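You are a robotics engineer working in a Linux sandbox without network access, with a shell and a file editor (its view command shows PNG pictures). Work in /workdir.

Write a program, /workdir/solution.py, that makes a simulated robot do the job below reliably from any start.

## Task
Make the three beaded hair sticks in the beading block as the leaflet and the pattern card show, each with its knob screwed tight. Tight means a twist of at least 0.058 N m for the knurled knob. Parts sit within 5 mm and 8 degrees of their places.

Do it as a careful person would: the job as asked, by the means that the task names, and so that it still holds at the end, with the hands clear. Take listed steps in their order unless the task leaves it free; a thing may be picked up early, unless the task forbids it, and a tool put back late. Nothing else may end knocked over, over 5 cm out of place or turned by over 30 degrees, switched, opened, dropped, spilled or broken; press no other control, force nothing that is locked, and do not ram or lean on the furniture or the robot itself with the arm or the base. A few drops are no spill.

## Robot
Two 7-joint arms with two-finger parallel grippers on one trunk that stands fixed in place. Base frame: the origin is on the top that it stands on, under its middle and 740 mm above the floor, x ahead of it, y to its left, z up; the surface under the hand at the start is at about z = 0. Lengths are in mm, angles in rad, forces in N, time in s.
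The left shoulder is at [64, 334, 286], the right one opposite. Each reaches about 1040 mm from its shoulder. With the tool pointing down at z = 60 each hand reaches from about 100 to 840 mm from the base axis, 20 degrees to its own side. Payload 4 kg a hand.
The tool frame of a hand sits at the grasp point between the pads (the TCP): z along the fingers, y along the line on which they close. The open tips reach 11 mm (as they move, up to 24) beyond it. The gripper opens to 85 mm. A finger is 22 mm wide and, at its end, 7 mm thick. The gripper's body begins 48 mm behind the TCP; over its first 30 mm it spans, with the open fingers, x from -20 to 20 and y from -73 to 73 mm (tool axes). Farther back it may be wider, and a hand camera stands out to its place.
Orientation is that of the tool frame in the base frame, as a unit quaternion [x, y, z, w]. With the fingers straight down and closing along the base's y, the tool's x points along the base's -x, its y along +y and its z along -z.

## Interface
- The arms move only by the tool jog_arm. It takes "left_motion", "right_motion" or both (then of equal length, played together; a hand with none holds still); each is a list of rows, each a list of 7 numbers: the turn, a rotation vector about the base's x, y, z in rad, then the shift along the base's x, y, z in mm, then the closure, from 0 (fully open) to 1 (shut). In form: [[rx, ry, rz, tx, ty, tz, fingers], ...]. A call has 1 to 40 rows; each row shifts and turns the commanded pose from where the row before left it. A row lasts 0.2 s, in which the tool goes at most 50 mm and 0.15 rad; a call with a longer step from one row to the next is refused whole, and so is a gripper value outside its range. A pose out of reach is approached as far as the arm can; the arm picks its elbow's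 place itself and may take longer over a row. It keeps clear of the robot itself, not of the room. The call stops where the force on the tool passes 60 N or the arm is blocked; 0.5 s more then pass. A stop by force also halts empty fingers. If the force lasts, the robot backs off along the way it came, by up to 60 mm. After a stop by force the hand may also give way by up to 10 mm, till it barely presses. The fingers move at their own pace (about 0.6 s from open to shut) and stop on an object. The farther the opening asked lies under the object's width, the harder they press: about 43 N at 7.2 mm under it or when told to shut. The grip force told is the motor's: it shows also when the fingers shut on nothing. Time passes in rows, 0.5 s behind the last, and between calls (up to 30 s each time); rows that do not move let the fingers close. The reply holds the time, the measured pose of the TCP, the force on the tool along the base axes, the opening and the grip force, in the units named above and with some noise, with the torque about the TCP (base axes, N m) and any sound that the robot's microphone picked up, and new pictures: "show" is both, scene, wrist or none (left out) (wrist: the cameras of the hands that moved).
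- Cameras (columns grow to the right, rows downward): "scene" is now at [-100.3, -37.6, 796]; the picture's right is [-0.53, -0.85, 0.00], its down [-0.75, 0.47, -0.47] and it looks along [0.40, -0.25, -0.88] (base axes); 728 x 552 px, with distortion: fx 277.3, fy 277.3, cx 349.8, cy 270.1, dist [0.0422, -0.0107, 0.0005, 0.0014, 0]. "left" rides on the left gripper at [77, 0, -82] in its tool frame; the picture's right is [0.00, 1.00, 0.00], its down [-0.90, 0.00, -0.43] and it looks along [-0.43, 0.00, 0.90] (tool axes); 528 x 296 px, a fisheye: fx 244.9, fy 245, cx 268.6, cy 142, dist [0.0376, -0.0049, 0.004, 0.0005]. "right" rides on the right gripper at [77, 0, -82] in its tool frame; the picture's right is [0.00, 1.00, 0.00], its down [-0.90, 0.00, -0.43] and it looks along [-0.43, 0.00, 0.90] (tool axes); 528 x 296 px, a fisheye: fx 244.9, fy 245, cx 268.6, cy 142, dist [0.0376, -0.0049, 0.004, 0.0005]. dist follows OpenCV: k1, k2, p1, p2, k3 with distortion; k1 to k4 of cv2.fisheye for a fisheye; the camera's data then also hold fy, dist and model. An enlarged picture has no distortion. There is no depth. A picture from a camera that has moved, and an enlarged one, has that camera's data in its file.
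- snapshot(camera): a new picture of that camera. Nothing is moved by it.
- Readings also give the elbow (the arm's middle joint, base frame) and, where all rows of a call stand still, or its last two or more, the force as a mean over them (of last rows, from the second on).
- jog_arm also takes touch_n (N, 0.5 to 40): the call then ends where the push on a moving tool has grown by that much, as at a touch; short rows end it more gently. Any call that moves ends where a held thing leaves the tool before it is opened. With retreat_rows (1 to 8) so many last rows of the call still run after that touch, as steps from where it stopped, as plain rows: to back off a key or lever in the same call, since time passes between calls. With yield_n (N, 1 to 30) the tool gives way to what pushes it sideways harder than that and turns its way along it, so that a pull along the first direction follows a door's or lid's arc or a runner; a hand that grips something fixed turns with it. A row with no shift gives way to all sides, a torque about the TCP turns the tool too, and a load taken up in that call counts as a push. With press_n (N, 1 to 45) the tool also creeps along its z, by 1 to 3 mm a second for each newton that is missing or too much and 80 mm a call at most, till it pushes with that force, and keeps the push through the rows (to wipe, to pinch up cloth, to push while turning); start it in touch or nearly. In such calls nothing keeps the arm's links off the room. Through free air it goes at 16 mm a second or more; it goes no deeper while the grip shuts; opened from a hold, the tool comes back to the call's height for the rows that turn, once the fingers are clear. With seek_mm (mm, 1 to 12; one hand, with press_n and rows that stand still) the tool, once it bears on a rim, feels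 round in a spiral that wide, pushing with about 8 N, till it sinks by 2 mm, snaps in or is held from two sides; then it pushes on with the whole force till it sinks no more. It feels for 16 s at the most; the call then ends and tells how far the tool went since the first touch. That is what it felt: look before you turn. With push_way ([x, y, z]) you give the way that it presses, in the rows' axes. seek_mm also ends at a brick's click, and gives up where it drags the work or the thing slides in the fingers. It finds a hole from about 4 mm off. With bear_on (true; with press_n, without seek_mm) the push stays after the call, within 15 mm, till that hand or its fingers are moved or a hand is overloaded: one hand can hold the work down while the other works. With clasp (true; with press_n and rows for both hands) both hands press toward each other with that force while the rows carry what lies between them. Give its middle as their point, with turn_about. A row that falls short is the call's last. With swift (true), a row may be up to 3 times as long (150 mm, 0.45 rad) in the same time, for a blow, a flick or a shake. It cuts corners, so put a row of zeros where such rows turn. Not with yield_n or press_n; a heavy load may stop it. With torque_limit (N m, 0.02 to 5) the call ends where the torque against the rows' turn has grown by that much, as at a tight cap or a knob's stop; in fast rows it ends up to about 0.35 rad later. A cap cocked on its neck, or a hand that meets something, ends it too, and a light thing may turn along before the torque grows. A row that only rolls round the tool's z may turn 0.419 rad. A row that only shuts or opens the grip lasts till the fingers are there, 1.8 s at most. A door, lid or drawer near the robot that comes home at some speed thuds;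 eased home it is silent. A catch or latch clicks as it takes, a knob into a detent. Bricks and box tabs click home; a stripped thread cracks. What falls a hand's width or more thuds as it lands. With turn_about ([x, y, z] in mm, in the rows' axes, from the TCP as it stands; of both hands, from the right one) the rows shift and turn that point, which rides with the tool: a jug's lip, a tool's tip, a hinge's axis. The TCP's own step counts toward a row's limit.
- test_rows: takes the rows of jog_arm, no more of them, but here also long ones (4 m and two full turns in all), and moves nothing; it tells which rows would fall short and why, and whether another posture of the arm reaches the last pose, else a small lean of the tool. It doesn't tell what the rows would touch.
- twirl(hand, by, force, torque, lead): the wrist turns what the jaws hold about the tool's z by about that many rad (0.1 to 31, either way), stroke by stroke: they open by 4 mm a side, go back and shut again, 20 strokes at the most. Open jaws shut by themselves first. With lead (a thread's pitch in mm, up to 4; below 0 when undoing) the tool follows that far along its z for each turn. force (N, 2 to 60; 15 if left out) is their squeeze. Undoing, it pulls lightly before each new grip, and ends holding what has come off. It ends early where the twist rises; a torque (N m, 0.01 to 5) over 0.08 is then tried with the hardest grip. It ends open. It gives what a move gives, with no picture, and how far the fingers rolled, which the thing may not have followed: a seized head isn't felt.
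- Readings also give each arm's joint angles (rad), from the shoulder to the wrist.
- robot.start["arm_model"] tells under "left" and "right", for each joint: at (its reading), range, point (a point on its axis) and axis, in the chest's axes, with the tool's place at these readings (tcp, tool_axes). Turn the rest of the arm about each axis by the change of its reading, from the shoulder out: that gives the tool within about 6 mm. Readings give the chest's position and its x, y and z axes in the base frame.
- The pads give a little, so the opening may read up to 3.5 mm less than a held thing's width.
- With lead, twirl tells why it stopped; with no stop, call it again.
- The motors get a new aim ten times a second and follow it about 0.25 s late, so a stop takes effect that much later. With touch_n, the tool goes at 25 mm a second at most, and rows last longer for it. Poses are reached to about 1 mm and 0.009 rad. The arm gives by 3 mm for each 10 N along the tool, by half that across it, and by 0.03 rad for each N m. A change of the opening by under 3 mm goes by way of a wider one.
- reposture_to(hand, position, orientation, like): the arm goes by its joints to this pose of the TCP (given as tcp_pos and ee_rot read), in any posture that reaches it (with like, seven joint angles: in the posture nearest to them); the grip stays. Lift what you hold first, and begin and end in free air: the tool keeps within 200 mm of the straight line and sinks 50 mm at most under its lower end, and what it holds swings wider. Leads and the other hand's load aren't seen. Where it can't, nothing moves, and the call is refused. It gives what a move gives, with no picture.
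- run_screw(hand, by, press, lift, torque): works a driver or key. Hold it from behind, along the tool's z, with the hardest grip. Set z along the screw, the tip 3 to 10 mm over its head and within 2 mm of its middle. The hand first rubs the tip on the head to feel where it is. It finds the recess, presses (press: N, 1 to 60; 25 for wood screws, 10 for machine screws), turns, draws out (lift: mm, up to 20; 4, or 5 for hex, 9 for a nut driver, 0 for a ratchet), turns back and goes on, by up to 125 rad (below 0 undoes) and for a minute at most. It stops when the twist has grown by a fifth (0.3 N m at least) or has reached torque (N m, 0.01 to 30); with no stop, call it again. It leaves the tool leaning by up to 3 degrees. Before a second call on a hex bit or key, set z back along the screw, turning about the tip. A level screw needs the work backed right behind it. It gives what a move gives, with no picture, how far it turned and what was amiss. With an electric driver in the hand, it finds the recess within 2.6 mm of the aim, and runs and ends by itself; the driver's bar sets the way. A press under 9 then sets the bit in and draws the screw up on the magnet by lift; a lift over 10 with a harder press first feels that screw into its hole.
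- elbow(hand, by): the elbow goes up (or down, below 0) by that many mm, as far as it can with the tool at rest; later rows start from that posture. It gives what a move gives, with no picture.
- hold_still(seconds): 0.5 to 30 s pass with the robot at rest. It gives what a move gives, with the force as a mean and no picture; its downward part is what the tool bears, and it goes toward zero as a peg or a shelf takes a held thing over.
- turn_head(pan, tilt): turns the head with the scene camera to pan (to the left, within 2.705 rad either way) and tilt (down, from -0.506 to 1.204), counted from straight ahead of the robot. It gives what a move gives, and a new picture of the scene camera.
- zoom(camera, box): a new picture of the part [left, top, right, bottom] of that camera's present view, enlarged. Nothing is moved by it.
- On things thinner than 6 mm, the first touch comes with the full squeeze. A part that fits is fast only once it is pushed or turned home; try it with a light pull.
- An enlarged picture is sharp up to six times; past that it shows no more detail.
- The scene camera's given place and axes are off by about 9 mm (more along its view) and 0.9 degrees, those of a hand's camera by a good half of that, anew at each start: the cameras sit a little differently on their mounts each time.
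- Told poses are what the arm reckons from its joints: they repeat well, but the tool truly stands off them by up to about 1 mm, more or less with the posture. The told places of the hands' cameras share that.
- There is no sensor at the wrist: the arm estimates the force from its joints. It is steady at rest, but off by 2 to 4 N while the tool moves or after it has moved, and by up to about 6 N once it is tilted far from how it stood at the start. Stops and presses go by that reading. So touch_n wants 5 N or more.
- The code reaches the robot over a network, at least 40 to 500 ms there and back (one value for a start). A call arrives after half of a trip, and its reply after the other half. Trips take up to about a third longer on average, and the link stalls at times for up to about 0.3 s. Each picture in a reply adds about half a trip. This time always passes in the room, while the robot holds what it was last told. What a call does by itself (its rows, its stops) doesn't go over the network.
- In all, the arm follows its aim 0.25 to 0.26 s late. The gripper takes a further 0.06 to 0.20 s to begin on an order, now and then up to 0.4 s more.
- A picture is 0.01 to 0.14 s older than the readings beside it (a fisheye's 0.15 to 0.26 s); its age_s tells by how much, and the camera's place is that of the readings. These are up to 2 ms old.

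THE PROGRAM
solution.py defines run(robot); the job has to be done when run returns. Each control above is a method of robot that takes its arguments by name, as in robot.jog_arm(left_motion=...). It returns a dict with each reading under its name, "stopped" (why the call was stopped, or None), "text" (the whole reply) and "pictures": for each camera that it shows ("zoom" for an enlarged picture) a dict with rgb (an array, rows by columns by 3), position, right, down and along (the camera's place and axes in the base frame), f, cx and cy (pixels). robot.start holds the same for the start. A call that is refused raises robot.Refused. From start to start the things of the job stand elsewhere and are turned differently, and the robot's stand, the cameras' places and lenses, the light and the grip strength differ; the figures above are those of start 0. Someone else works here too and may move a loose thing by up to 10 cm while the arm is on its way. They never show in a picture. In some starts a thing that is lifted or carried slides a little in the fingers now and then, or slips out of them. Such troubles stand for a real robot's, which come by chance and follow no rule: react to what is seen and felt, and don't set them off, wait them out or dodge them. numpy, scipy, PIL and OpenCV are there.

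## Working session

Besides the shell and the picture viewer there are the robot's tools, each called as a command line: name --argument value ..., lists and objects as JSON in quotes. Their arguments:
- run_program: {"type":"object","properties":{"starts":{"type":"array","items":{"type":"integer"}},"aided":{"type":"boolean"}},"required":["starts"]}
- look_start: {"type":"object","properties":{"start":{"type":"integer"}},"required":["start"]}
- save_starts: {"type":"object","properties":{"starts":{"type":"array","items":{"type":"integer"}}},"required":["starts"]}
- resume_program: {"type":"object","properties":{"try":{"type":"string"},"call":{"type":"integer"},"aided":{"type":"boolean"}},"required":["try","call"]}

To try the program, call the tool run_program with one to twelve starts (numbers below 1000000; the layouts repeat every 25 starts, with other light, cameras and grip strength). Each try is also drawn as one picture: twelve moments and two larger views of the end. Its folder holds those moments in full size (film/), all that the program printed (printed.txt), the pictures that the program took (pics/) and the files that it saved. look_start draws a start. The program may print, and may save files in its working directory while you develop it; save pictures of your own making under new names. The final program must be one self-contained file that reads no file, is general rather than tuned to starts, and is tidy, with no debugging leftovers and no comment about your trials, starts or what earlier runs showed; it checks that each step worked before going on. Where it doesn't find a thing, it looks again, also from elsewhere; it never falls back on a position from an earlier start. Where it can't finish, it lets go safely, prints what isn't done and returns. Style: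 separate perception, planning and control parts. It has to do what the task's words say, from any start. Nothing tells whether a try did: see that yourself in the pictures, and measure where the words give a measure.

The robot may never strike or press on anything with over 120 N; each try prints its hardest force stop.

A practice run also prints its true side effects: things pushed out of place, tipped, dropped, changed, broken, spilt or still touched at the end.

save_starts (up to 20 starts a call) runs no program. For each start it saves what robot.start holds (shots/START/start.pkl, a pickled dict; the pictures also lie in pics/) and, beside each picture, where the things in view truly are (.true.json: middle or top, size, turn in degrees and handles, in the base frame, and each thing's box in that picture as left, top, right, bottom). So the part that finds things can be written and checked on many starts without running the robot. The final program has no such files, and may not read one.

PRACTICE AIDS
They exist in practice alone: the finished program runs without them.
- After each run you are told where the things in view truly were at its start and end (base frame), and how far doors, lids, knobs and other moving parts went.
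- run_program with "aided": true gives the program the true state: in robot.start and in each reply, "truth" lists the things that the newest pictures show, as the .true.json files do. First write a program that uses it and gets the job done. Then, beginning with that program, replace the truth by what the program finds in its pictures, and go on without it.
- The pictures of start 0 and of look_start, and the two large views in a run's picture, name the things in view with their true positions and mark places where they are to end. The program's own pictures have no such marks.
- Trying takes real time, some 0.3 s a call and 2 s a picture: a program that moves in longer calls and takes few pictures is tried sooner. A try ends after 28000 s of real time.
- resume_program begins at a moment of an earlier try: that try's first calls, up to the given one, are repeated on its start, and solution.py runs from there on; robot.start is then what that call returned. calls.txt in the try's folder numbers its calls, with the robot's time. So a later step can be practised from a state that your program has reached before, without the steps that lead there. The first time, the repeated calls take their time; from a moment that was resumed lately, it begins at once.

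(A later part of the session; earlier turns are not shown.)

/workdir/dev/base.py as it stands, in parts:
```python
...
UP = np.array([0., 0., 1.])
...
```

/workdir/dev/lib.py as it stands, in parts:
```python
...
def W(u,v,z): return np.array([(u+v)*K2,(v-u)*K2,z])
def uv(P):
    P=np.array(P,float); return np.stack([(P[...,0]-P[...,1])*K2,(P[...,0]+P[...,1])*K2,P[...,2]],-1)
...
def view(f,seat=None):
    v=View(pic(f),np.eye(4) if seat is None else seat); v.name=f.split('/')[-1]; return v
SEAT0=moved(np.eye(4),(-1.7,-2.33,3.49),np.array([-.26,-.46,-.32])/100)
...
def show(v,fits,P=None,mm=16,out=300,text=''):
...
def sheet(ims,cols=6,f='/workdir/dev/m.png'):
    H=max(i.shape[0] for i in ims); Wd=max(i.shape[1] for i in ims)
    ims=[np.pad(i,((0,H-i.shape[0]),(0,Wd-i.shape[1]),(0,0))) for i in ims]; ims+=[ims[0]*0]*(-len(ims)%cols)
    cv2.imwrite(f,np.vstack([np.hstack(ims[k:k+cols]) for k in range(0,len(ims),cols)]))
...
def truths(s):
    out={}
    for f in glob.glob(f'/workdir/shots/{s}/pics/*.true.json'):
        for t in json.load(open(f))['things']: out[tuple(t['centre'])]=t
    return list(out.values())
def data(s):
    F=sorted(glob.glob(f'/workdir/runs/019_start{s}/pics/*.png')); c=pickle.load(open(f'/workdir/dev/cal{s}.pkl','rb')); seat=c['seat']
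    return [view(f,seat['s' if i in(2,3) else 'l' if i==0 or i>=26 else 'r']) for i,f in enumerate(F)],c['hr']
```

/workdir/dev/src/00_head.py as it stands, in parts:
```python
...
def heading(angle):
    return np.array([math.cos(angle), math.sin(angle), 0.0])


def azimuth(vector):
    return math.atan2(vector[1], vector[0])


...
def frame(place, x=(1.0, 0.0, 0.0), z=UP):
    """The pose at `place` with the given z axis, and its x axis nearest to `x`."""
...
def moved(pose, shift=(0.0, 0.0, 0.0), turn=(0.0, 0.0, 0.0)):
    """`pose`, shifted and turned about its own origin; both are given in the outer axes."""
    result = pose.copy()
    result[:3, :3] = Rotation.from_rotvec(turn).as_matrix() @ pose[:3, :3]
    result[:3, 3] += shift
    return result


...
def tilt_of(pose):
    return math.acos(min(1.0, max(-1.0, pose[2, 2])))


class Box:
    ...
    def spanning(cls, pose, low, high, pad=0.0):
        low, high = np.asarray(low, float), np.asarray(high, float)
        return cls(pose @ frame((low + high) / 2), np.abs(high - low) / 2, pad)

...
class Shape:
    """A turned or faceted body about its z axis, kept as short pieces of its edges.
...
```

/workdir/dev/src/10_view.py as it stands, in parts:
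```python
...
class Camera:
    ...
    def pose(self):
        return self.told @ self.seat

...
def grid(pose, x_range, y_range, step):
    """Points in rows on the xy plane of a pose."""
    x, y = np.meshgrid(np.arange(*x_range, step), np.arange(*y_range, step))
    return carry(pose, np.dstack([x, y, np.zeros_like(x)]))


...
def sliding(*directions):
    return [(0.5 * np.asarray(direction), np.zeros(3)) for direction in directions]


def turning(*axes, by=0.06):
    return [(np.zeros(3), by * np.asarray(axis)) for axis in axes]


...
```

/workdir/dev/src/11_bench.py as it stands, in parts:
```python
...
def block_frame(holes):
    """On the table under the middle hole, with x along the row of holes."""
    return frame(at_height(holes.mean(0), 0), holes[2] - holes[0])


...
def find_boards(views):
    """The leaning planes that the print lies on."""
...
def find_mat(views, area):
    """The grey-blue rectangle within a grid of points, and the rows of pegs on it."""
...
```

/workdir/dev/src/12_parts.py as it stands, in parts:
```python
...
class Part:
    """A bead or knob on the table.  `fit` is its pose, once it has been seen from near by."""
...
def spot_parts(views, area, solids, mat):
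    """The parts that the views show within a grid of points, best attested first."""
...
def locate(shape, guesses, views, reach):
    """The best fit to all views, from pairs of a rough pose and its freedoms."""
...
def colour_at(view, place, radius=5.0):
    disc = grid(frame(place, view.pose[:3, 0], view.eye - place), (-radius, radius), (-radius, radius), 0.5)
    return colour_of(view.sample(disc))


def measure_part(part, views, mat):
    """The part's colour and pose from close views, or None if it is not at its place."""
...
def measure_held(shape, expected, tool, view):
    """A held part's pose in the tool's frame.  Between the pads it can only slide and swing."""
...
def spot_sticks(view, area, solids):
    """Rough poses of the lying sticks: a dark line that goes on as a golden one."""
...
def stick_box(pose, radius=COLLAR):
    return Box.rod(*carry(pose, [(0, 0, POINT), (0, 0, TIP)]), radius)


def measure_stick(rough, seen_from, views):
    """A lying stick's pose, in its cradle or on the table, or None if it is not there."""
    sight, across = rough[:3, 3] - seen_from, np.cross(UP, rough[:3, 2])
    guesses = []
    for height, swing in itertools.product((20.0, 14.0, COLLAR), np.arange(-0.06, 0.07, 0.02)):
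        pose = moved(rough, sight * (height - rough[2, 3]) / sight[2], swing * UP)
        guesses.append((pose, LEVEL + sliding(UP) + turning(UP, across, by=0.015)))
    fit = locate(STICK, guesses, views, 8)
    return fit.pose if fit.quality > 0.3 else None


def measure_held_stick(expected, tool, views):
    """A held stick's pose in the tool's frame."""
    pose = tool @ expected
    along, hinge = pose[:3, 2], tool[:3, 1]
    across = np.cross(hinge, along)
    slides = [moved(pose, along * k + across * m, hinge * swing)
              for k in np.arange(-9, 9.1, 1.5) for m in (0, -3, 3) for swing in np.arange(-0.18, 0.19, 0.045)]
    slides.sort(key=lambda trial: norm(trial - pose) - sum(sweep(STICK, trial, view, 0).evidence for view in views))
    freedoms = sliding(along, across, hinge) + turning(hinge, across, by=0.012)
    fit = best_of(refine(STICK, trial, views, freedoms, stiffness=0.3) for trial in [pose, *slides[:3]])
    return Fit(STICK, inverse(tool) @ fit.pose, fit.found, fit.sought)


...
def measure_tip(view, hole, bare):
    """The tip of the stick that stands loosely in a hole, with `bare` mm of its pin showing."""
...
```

View /workdir/dev/m.png

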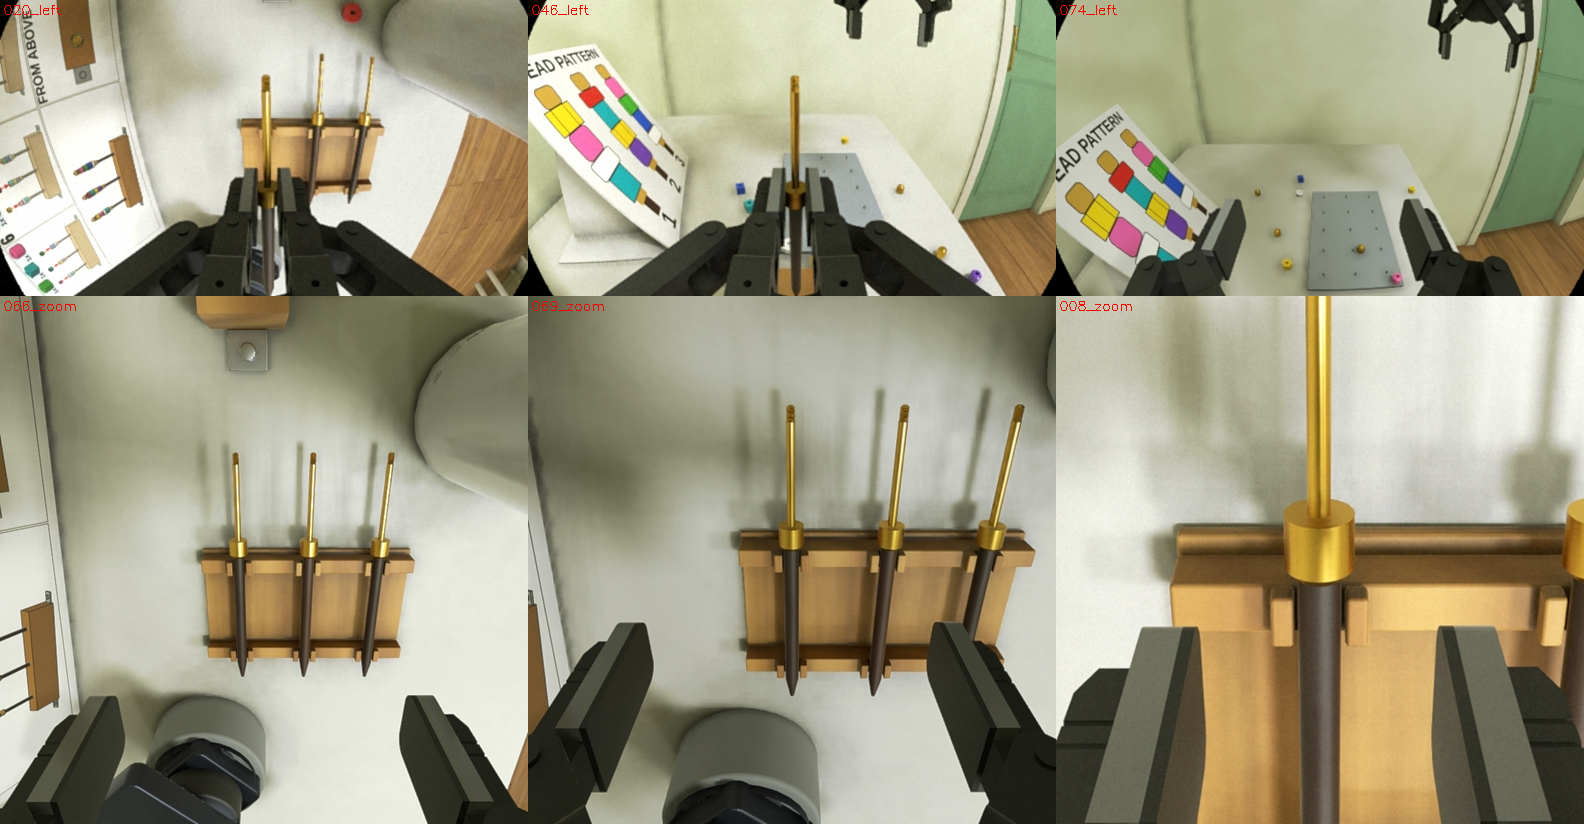

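```bash
cd /workdir; for r in 007 008 009 011 012 014; do echo $r; ls runs/${r}_start0/pics | grep png | tr '\n' ' '; echo; done; cat dev/t3.py dev/t4.py | cut -c1-240 | head -60; cut -c1-200 runs/009_start0/printed.txt | grep -v '^right go' | head -40; grep -n zoom runs/009_start0/calls.txt | head -30
```

```text
007
059_left.png 071_zoom.png 076_zoom.png 082_right.png 083_zoom.png 086_right.png 090_right.png 096_zoom.png 101_zoom.png 107_right.png 108_zoom.png 112_right.png 115_right.png 
008
000_left.png 000_right.png 000_scene.png 006_right.png 010_right.png 013_right.png 016_right.png 020_right.png 023_right.png 027_right.png 030_right.png 034_right.png 039_right.png 042_right.png 045_right.png 049_right.png 053_right.png 056_right.png 059_right.png 063_right.png 066_right.png 072_zoom.png 076_zoom.png 079_zoom.png 082_zoom.png 086_zoom.png 089_zoom.png 092_zoom.png 096_zoom.png 
009
060_left.png 070_zoom.png 076_zoom.png 081_right.png 084_right.png 089_zoom.png 096_zoom.png 100_right.png 103_right.png 108_zoom.png 115_zoom.png 118_right.png 122_right.png 127_zoom.png 133_zoom.png 137_right.png 140_right.png 145_zoom.png 151_zoom.png 154_right.png 155_zoom.png 
011
000_left.png 000_right.png 000_scene.png 005_scene.png 007_zoom.png 009_zoom.png 012_zoom.png 014_zoom.png 
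012
153_zoom.png 157_left.png 158_scene.png 162_zoom.png 163_left.png 164_scene.png 
014
165_scene.png 193_zoom.png 197_zoom.png 200_zoom.png 
exec(open('/workdir/dev/lib.py').read())
H0=np.array([W(u,-40,50) for u in (355,430,505)])
for s in range(20):
    st=pickle.load(open(f'shots/{s}/start.pkl','rb')); out=[]
    for c in ('scene','right','left'):
        h=find_holes(View(st['pictures'][c],np.eye(4)),(350,-150,0),650)
        out.append('-' if h is None else str(np.round(uv(h-H0).mean(0)[:2])))
    print(s,out,end='; ')
print()
for s in (6,12,16,17):
    F=sorted(glob.glob(f'runs/019_start{s}/pics/*.png')); seat={k:np.eye(4) for k in 'rls'}
    V=[view(f,seat['s' if i in(2,3) else 'l' if i==0 or i>=26 else 'r']) for i,f in enumerate(F)]
    t=time.time(); h=find_holes(V[3],(350,-150,0),650); print(s,'zoom',uv(h-H0).mean(0),'%.1fs'%(time.time()-t))
    b=find_boards(V[4:7]); 
    h=find_holes(V[21],h[1],150); print(uv(h-H0).mean(0))
    t=time.time(); hr=calibrate(V[21:26],h); print('right',uv(hr-H0).ravel(),seat['r'][:3,3],'%.1fs'%(time.time()-t))
    hl=calibrate(V[27:31],hr); print('left',None if hl is None else uv(hl-H0).ravel(),seat['l'][:3,3])
    print('numerals',numbered_from_first([v for v in V[4:26] if v.fisheye],hr))
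    t=time.time(); b2=find_boards(V[4:7]); b3=find_boards(V[4:7]+[V[26]]+V[27:32])
    for B in (b,b2,b3):
        print('   boards',[(np.round(uv(x.pose[:3,3])[:2]).tolist(),round(np.degrees(azimuth(x.pose[:3,0]))+45),round(np.degrees(tilt_of(x.pose))),round(x.width),round(x.length)) for x in B],'%.1fs'%(time.time()-t))
    pickle.dump(dict(seat=seat,hr=hr,hl=hl),open(f'dev/cal{s}.pkl','wb'))
exec(open('/workdir/dev/lib.py').read())
ims=[]
for s in (6,12,16,17):
    V,h=data(s); B=sorted(find_boards(V[4:7]),key=lambda b:b.width)
    for b,vs in ((B[0],(4,5,6)),(B[1],(6,))):
        for k in vs:
            o=to8(V[k].sample(grid(b.pose,(-30,b.width+30),(-20,340),1.1)))
            cv2.rectangle(o,(27,18),(int((b.width+30)/1.1),int((b.length+20)/1.1)),(0,0,255),1)
            ims.append(o[::-1].copy())
sheet(ims,4)
left go [ 254.6 -311.1  200. ] err [-0.3  0.2  0.2] [-0.     0.001 -0.003] q [ 1.206  1.014 -0.623  1.918  2.384  1.541 -2.562] F [-1.1  1.1  2.8] None t 44.2 open 30.4 []
left go [ 113.1 -169.7  330. ] err [ 0.9 -0.3 -0.2] [ 0.005 -0.005 -0.001] q [ 1.047  0.483 -0.813  1.319  0.501  1.401 -1.065] F [-1.6  0.6  0.9] None t 49.4 open 30.4 []
left go [106.1 106.1 380. ] err [-1.  -0.4  0. ] [-0.011  0.    -0.002] q [ 0.485 -0.265 -0.611  1.791 -0.155  1.562 -0.291] F [-1.1 -0.3  0.3] None t 51.6 open 30.4 []
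grip 14.1 42.9 [ 500.8 -458.3   26.9] [-0.6  1.9  0.5]
tip [ 325.903 -384.592  173.   ] dx 0
[ 326.4 -385.6  143.8] [-1.   1.1  2.4] [('cube bead', [327.0, -385.0, 124.0], 0, 0.0, [117.0, 131.0]), ('hair stick', [327.0, -385.0, 89.0], 1, -18.0, [5.0, 173.0])]
[]
[('cube bead', [327.0, -385.0, 124.0], 1, 0.0, [117.0, 131.0]), ('hair stick', [328.0, -386.0, 89.0], 1, -18.0, [5.0, 173.0])]
grip 14.1 42.9 [ 546.8 -474.1   26.2] [-0.4  0.7  0.9]
tip [ 326.473 -386.234  173.   ] dx 0
[ 326.6 -386.5  157.3] [-0.2  0.3  3.1] [('cube bead', [327.0, -385.0, 124.0], 1, 0.0, [117.0, 131.0]), ('hair stick', [328.0, -386.0, 89.0], 1, -18.0, [5.0, 173.0]), ('cube bead', [327.0, -386.0, 138
[]
[('cube bead', [326.0, -385.0, 124.0], 2, 0.0, [117.0, 131.0]), ('hair stick', [327.0, -385.0, 89.0], 2, -18.0, [5.0, 173.0]), ('cube bead', [325.0, -385.0, 138.0], 2, 90.0, [131.0, 145.0])]
grip 15.6 42.5 [ 535.2 -749.2   26. ] [0.5 1.7 2.9]
tip [ 325.365 -385.484  173.   ] dx 0
[ 326.7 -384.9  170.9] [0.2 2.  2.1] [('hexagon bead', [326.0, -386.0, 151.0], 0, -45.0, [145.0, 157.0]), ('cube bead', [326.0, -385.0, 124.0], 1, 1.0, [117.0, 131.0]), ('hair stick', [327.0, -386.0, 
[]
[('hexagon bead', [325.0, -386.0, 151.0], 2, -44.0, [145.0, 157.0]), ('cube bead', [325.0, -385.0, 124.0], 2, 1.0, [117.0, 131.0]), ('hair stick', [327.0, -385.0, 89.0], 2, -18.0, [5.0, 173.0]), ('cub
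grip 18.7 42.6 [ 402.3 -445.8   34. ] [0.2 0.9 0. ]
tip [ 324.401 -386.52   173.   ] dx 0
[ 324.8 -386.   182.9] [ 0.3 -0.1  3.4] [('hexagon bead', [325.0, -387.0, 151.0], 0, -44.0, [145.0, 157.0]), ('cube bead', [325.0, -386.0, 124.0], 2, 1.0, [116.0, 131.0]), ('hair stick', [327.0, -386.
[]
[('hexagon bead', [324.0, -386.0, 151.0], 2, -44.0, [145.0, 157.0]), ('cube bead', [325.0, -386.0, 124.0], 2, 1.0, [117.0, 131.0]), ('hair stick', [327.0, -386.0, 89.0], 2, -18.0, [5.0, 173.0]), ('dis
grip 13.6 43.5 [ 353.1 -658.9   25.9] [-1.   0.5  0.8]
tip [ 335.263 -377.956  173.   ] dx 0
[ 335.6 -378.5  192.2] [0.1 0.2 1.2] [('hexagon bead', [324.0, -386.0, 151.0], 2, -44.0, [145.0, 157.0]), ('cube bead', [325.0, -386.0, 124.0], 2, 1.0, [117.0, 131.0]), ('hair stick', [327.0, -386.0, 
6:6 11.0 s zoom
60:60 57.4 s zoom
65:65 65.9 s zoom
75:75 82.8 s zoom
80:80 91.2 s zoom
90:90 107.7 s zoom
95:95 116.7 s zoom
105:105 131.5 s zoom
110:110 140.4 s zoom
120:120 153.6 s zoom
125:125 162.1 s zoom
129:129 165.9 s zoom
```

```bash
cd /workdir; cat > dev/t9.py <<'E'
exec(open('/workdir/dev/lib.py').read())
MOUNT=frame((77,0,-82),(0,1,0),(-.431,0,.902))
def tool_of(v): return v.told@inverse(MOUNT)
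R='runs/009_start0/pics/'
ims=[]
hole=W(505,-40,50)
cases=[('070','076','teal',(501,-459,7),56),('089','096','blue',(547,-474,7),42),('108','115','yellow',(535,-750,6),28),('127','133','white',(402,-446,13),16),('145','151','brass',(353,-659,7.5),7)]
mat=Mat(Box(frame(W(720,-90,4),heading(deg(-45))),(125,75,4)),[])
for a,b,c,P,bare in cases:
    v=view(R+a+'_zoom.png',SEAT0); t=time.time()
    p=measure_part(Part(c,np.array(P)+(3,-2,0.)),[v],mat)
    print(c,None if p is None else (p.colour,p.place,round(p.fit.quality,2),round(np.degrees(tilt_of(p.fit.pose))),round(np.degrees(azimuth(p.fit.pose[:3,0])))),'%.1fs'%(time.time()-t))
    if p: ims.append(show(v,[p.fit],mm=20,out=260))
    v=view(R+b+'_zoom.png',SEAT0); T=tool_of(v); sh=KIT[c]
    exp=frame((0,0,26-sh.height/2),(1,0,0),(0,0,-1)); t=time.time()
    f=measure_held(sh,exp,T,v); tip=measure_tip(v,hole,bare)
    print('   held',f.place,f.pose[:3,2],round(f.quality,2),'tip',tip,'tool',T[:3,3],'%.1fs'%(time.time()-t))
    fits=[Fit(sh,T@f.pose,0,0)]+([Fit(Shape([(1.95,-10),(1.95,0)]),frame(tip),0,0)] if tip is not None else [])
    ims.append(show(v,fits,P=T[:3,3]-(0,0,32),mm=22,out=260))
for n in ('020','046'):
    v=view(f'runs/006_start0/pics/{n}_left.png'); T=tool_of(v); t=time.time()
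    f=measure_held_stick(frame((-4,0,16),(0,1,0),(1,0,0)),T,[v]); print(n,f.place,f.pose[:3,2],round(f.quality,2),'%.1fs'%(time.time()-t))
    ims.append(show(v,[Fit(STICK,T@f.pose,0,0)],mm=70,out=260))
sheet(ims,6)
E
python dev/t9.py
```

```text
teal ('teal', array([ 500.64, -459.75,    7.  ]), np.float64(0.83), 0, 79) 0.2s
   held [ 0.57 -0.01 19.  ] [-0.01  0.   -1.  ] 0.71 tip [ 325.86 -384.67  173.  ] tool [ 327.33 -385.23  218.68] 0.2s
blue ('blue', array([ 547.3 , -475.22,    7.  ]), np.float64(0.81), 0, 62) 0.2s
   held [-0.07  0.12 19.  ] [-0.01  0.   -1.  ] 0.77 tip [ 326.39 -386.39  173.  ] tool [ 325.58 -385.78  219.11] 0.2s
yellow ('yellow', array([ 534.27, -750.55,    6.  ]), np.float64(0.79), 0, 45) 0.2s
   held [-1.14  0.53 20.  ] [-0.11 -0.   -0.99] 0.34 tip [ 325.25 -385.57  173.  ] tool [ 326.25 -387.86  220.58] 0.2s
white ('white', array([ 401.9 , -446.28,   12.5 ]), np.float64(0.67), 0, 3) 0.2s
   held [-0.82  0.18 21.5 ] [ 0.  0. -1.] 0.68 tip [ 324.44 -386.41  173.  ] tool [ 326.13 -385.18  219.61] 0.2s
brass ('brass', array([ 353.49, -659.9 ,    7.5 ]), np.float64(0.82), 0, 2) 0.2s
   held [-0.81  0.17 18.5 ] [ 0.04 -0.   -1.  ] 0.77 tip [ 324.02 -387.27  173.  ] tool [ 325.02 -387.21  219.7 ] 0.2s
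020 [-2.83 -0.42 19.25] [ 0.99 -0.01  0.13] 0.56 0.3s
046 [-2.53 -0.54 18.87] [ 1.   -0.   -0.01] 0.68 0.3s
```

View /workdir/dev/m.png

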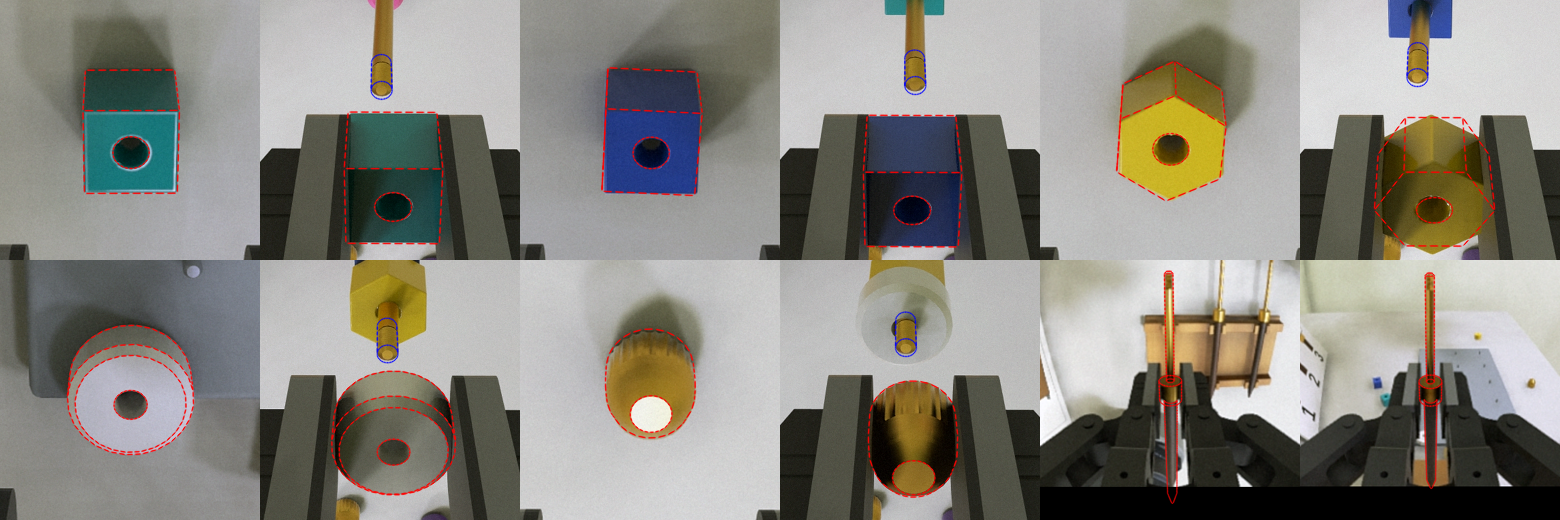

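```bash
cd /workdir; python - <<'E'
import re
p='dev/src/12_parts.py'; s=open(p).read()
old=s[s.index('def measure_stick('):s.index('def measure_held_stick(')]
new='''def cradle_box(stick):
    """The piece of the cradle that a raised stick rests on."""
    return Box.spanning(frame(stick[:3, 3], UP, stick[:3, 2]), (-stick[2, 3], -28, POINT + 6), (7, 28, -COLLAR - 3))


def measure_stick(rough, seen_from, views):
    """A lying stick's pose, in its cradle or on the table, or None if it is not there."""
    sight, along, across = rough[:3, 3] - seen_from, rough[:3, 2], np.cross(UP, rough[:3, 2])
    guesses = []
    for height, slide, swing in itertools.product((20.0, COLLAR), (-4, 6, 16), np.arange(-0.06, 0.07, 0.03)):
        pose = moved(rough, sight * (height - rough[2, 3]) / sight[2] + slide * along, swing * UP)
        guesses.append((pose, LEVEL + sliding(UP) + turning(UP, across, by=0.015)))
    fit = locate(STICK, guesses, views, 7)
    golden = any(colour_at(view, fit.place, 3.5) in GOLDEN for view in views)
    return fit.pose if fit.quality > 0.36 and golden else None


'''
s=s.replace(old,new); open(p,'w').write(s)
E
cat > dev/t8.py <<'E'
exec(open('/workdir/dev/lib.py').read())
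for s in (6,12,16,17):
    V,h=data(s); B=find_boards(V[4:7])
    blk=block_frame(h); area=grid(blk,(-450,680),(-320,300),1.5)
    m=find_mat([v for v in V[9:21] if v.fisheye],area); t=time.time()
    sol=[b.box() for b in B]
    for k in (18,9,26,31):
        t=time.time(); st=spot_sticks(V[k],grid(blk,(-450,680),(-320,300),2),sol); t=time.time()-t
        print(s,k,'sticks',[(np.round(uv(p[:3,3])[:2]).tolist(),round(np.degrees(azimuth(p[:3,2])))) for p in st],'%.1f'%t)
    st=spot_sticks(V[26],grid(blk,(-450,680),(-320,300),2),sol)
    for vs in ([V[26]],[V[32]],[V[32],V[34]]):
        t=time.time(); ms=[measure_stick(p,V[26].eye,vs) for p in st]; print('    ',[None if p is None else (np.round(uv(p[:3,3]),1).tolist(),np.round(uv(p[:3,2]),2).tolist()) for p in ms],'%.1f'%(time.time()-t))
    ms=[p for p in ms if p is not None]
    solids=sol+[Box.spanning(blk,(-110,-22,0),(110,22,50),1),Box.spanning(blk,(-132,-11,0),(132,11,5),3),Box.rod((60,-330,0),(60,-330,340),50),Box.rod((0,0,0),(0,0,800),50)]+[stick_box(p,12) for p in ms]+[cradle_box(p) for p in ms]
    t=time.time(); P=spot_parts(V[9:21],area,solids,m); T=[x for x in truths(s) if 'stick' not in x['name']]
    print('   %.1f'%(time.time()-t),len(P),[(p.colour,p.votes,np.round(uv(p.place)[:2]).tolist()) for p in P if p.colour in('white',) or p.votes<3])
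E
python dev/t8.py
```

```text
6 18 sticks [([180.0, -129.0], -45), ([182.0, -31.0], -45), ([112.0, -63.0], 45), ([176.0, -79.0], -45), ([750.0, -10.0], -42)] 0.3
6 9 sticks [] 0.3
6 26 sticks [([182.0, -29.0], -45), ([180.0, -127.0], -45), ([180.0, -79.0], -45), ([112.0, -67.0], 45)] 0.3
6 31 sticks [([178.0, -29.0], -45), ([188.0, -127.0], -45), ([110.0, -63.0], 45), ([182.0, -79.0], -45), ([86.0, -161.0], -18)] 0.3
     [([185.3, -30.9, 5.2], [1.0, 0.0, -0.07]), ([185.6, -130.7, 5.6], [1.0, -0.01, -0.01]), ([184.8, -80.8, 4.1], [1.0, -0.01, -0.03]), None] 1.0
     [([191.3, -31.9, 19.9], [1.0, -0.0, -0.02]), ([191.0, -128.6, 18.0], [1.0, -0.01, -0.02]), ([190.4, -80.2, 16.3], [1.0, -0.01, -0.03]), None] 0.9
     [([190.9, -31.9, 18.3], [1.0, -0.0, -0.02]), ([191.3, -128.1, 19.8], [1.0, -0.01, -0.01]), ([191.2, -80.2, 19.1], [1.0, -0.0, -0.01]), None] 1.8
   0.8 33 [('white', 7, [472.0, 19.0]), ('white', 6, [400.0, -124.0]), ('white', 2, [593.0, -118.0]), ('white', 1, [783.0, -360.0]), ('white', 1, [714.0, 55.0]), ('white', 1, [222.0, -236.0]), ('white', 1, [1065.0, 56.0]), ('white', 1, [819.0, -91.0]), ('white', 1, [819.0, -43.0]), ('white', 1, [818.0, -142.0]), ('white', 1, [967.0, -296.0]), ('white', 1, [799.0, -12.0]), ('white', 1, [537.0, -266.0]), ('white', 1, [331.0, -188.0]), ('white', 1, [567.0, -31.0]), ('white', 1, [785.0, -12.0]), ('white', 1, [257.0, -118.0]), ('white', 1, [821.0, -14.0]), ('white', 1, [593.0, -137.0]), ('white', 1, [712.0, 98.0])]
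12 18 sticks [([178.0, -130.0], -45), ([112.0, -62.0], 45), ([180.0, -32.0], -45), ([176.0, -80.0], -45), ([709.0, -12.0], 132), ([186.0, -60.0], 45)] 0.5
12 9 sticks [([737.0, 66.0], -177)] 0.3
12 26 sticks [([180.0, -128.0], -45), ([180.0, -30.0], -45), ([112.0, -66.0], 45), ([184.0, -78.0], -45), ([184.0, -60.0], 45)] 0.3
12 31 sticks [([186.0, -128.0], -45), ([176.0, -30.0], -45), ([110.0, -66.0], 45), ([182.0, -88.0], -135)] 0.3
     [([185.0, -130.9, 6.0], [1.0, -0.0, -0.02]), ([182.6, -31.3, 0.8], [1.0, 0.01, -0.06]), None, ([185.3, -81.2, 5.2], [1.0, 0.0, -0.03]), None] 1.2
     [([191.1, -128.4, 19.8], [1.0, -0.0, -0.02]), ([190.8, -32.1, 18.9], [1.0, 0.0, -0.02]), None, ([191.0, -80.3, 19.5], [1.0, -0.0, -0.02]), None] 1.1
     [([191.3, -128.7, 19.1], [1.0, -0.0, -0.01]), ([190.8, -32.2, 18.9], [1.0, 0.0, -0.02]), None, ([190.9, -80.5, 18.7], [1.0, -0.0, -0.03]), None] 1.9
   0.7 38 [('white', 8, [553.0, 16.0]), ('white', 6, [841.0, 13.0]), ('white', 2, [536.0, 101.0]), ('white', 1, [779.0, -361.0]), ('white', 1, [730.0, 62.0]), ('white', 1, [274.0, -242.0]), ('white', 1, [224.0, -237.0]), ('white', 1, [843.0, 0.0]), ('white', 1, [1079.0, 62.0]), ('white', 1, [593.0, -161.0]), ('white', 1, [845.0, -85.0]), ('white', 1, [804.0, -14.0]), ('white', 1, [554.0, 108.0]), ('white', 1, [566.0, -46.0]), ('white', 1, [606.0, 124.0]), ('white', 1, [631.0, 132.0]), ('white', 1, [654.0, 139.0]), ('white', 1, [789.0, -14.0]), ('white', 1, [593.0, -125.0]), ('white', 1, [742.0, -288.0]), ('white', 1, [-21.0, -161.0]), ('white', 1, [257.0, -71.0]), ('white', 1, [257.0, -119.0]), ('white', 1, [827.0, -16.0]), ('white', 1, [618.0, 127.0])]
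16 18 sticks [([177.0, -129.0], -45), ([111.0, -64.0], 45), ([175.0, -31.0], -45), ([177.0, -81.0], -45), ([185.0, -59.0], 45)] 0.3
16 9 sticks [] 0.2
16 26 sticks [([111.0, -64.0], 45), ([181.0, -31.0], -45), ([185.0, -129.0], -45), ([183.0, -95.0], -135)] 0.2
16 31 sticks [([183.0, -129.0], -45), ([181.0, -79.0], -45), ([177.0, -31.0], -45), ([109.0, -64.0], 45)] 0.2
     [None, ([183.2, -31.3, 2.8], [1.0, 0.0, -0.02]), ([185.1, -130.6, 6.2], [1.0, -0.0, -0.01]), None] 0.9
     [None, ([190.3, -32.1, 19.6], [1.0, -0.0, -0.01]), ([190.7, -128.3, 19.8], [1.0, -0.0, -0.01]), None] 0.8
     [None, ([190.0, -32.0, 18.0], [1.0, 0.0, -0.02]), ([190.8, -128.2, 19.8], [1.0, -0.01, -0.01]), None] 1.5
   0.7 62 [('white', 8, [644.0, -121.0]), ('white', 8, [416.0, 29.0]), ('white', 4, [242.0, -79.0]), ('white', 3, [807.0, -169.0]), ('white', 2, [257.0, -73.0]), ('white', 2, [626.0, 149.0]), ('white', 2, [846.0, -27.0]), ('white', 2, [789.0, -15.0]), ('white', 2, [549.0, 105.0]), ('white', 2, [79.0, -82.0]), ('brass', 1, [180.0, -86.0]), ('white', 1, [758.0, -363.0]), ('white', 1, [394.0, -302.0]), ('white', 1, [604.0, -168.0]), ('white', 1, [743.0, -169.0]), ('white', 1, [831.0, -170.0]), ('white', 1, [655.0, -168.0]), ('white', 1, [625.0, -168.0]), ('white', 1, [705.0, -169.0]), ('white', 1, [723.0, -169.0]), ('white', 1, [189.0, -46.0]), ('white', 1, [220.0, -234.0]), ('white', 1, [741.0, 213.0]), ('white', 1, [699.0, 189.0]), ('white', 1, [844.0, -132.0]), ('white', 1, [545.0, 79.0]), ('white', 1, [844.0, -119.0]), ('white', 1, [844.0, -164.0]), ('white', 1, [819.0, -45.0]), ('white', 1, [820.0, -93.0]), ('white', 1, [820.0, -142.0]), ('white', 1, [486.0, -361.0]), ('white', 1, [959.0, -290.0]), ('white', 1, [974.0, -322.0]), ('white', 1, [668.0, -14.0]), ('white', 1, [636.0, -14.0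]), ('white', 1, [565.0, -44.0]), ('white', 1, [328.0, -174.0]), ('white', 1, [739.0, -290.0]), ('white', 1, [752.0, -307.0]), ('white', 1, [782.0, -343.0]), ('white', 1, [766.0, -322.0]), ('white', 1, [-23.0, -142.0]), ('white', 1, [256.0, -118.0]), ('white', 1, [221.0, -83.0]), ('white', 1, [58.0, 11.0]), ('white', 1, [823.0, -19.0]), ('white', 1, [597.0, 132.0]), ('white', 1, [566.0, 114.0])]
17 18 sticks [([180.0, -130.0], -45), ([112.0, -62.0], 45), ([180.0, -80.0], -45), ([178.0, -30.0], -45), ([184.0, -60.0], 45), ([738.0, -9.0], 132)] 0.3
17 9 sticks [([164.0, 110.0], 87)] 0.3
17 26 sticks [([186.0, -128.0], -45), ([182.0, -32.0], -45), ([184.0, -80.0], -45), ([112.0, -66.0], 45)] 0.3
17 31 sticks [([180.0, -30.0], -45), ([188.0, -128.0], -45), ([110.0, -64.0], 45), ([182.0, -80.0], -45)] 0.3
     [([186.6, -131.8, 5.9], [1.0, -0.0, -0.01]), ([185.7, -32.3, 4.5], [1.0, -0.0, -0.05]), None, None] 0.9
     [([190.5, -129.7, 16.1], [1.0, -0.01, -0.04]), ([191.1, -32.4, 19.1], [1.0, 0.0, -0.01]), ([191.4, -80.7, 18.9], [1.0, -0.0, -0.01]), None] 0.9
     [([191.4, -128.6, 20.1], [1.0, 0.0, 0.01]), ([190.9, -32.4, 19.9], [1.0, 0.0, -0.01]), ([191.1, -80.5, 20.0], [1.0, -0.0, -0.0]), None] 1.3
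   0.6 32 [('white', 8, [660.0, -78.0]), ('white', 3, [659.0, -7.0]), ('white', 1, [795.0, -359.0]), ('white', 1, [709.0, 62.0]), ('white', 1, [226.0, -235.0]), ('white', 1, [1060.0, 64.0]), ('white', 1, [962.0, -284.0]), ('white', 1, [803.0, -13.0]), ('white', 1, [541.0, -270.0]), ('white', 1, [332.0, -186.0]), ('white', 1, [627.0, 101.0]), ('white', 1, [769.0, 147.0]), ('white', 1, [608.0, 95.0]), ('white', 1, [674.0, 117.0]), ('white', 1, [751.0, 141.0]), ('white', 1, [567.0, -45.0]), ('white', 1, [788.0, -13.0]), ('white', 1, [250.0, -117.0]), ('white', 1, [825.0, -13.0])]
```

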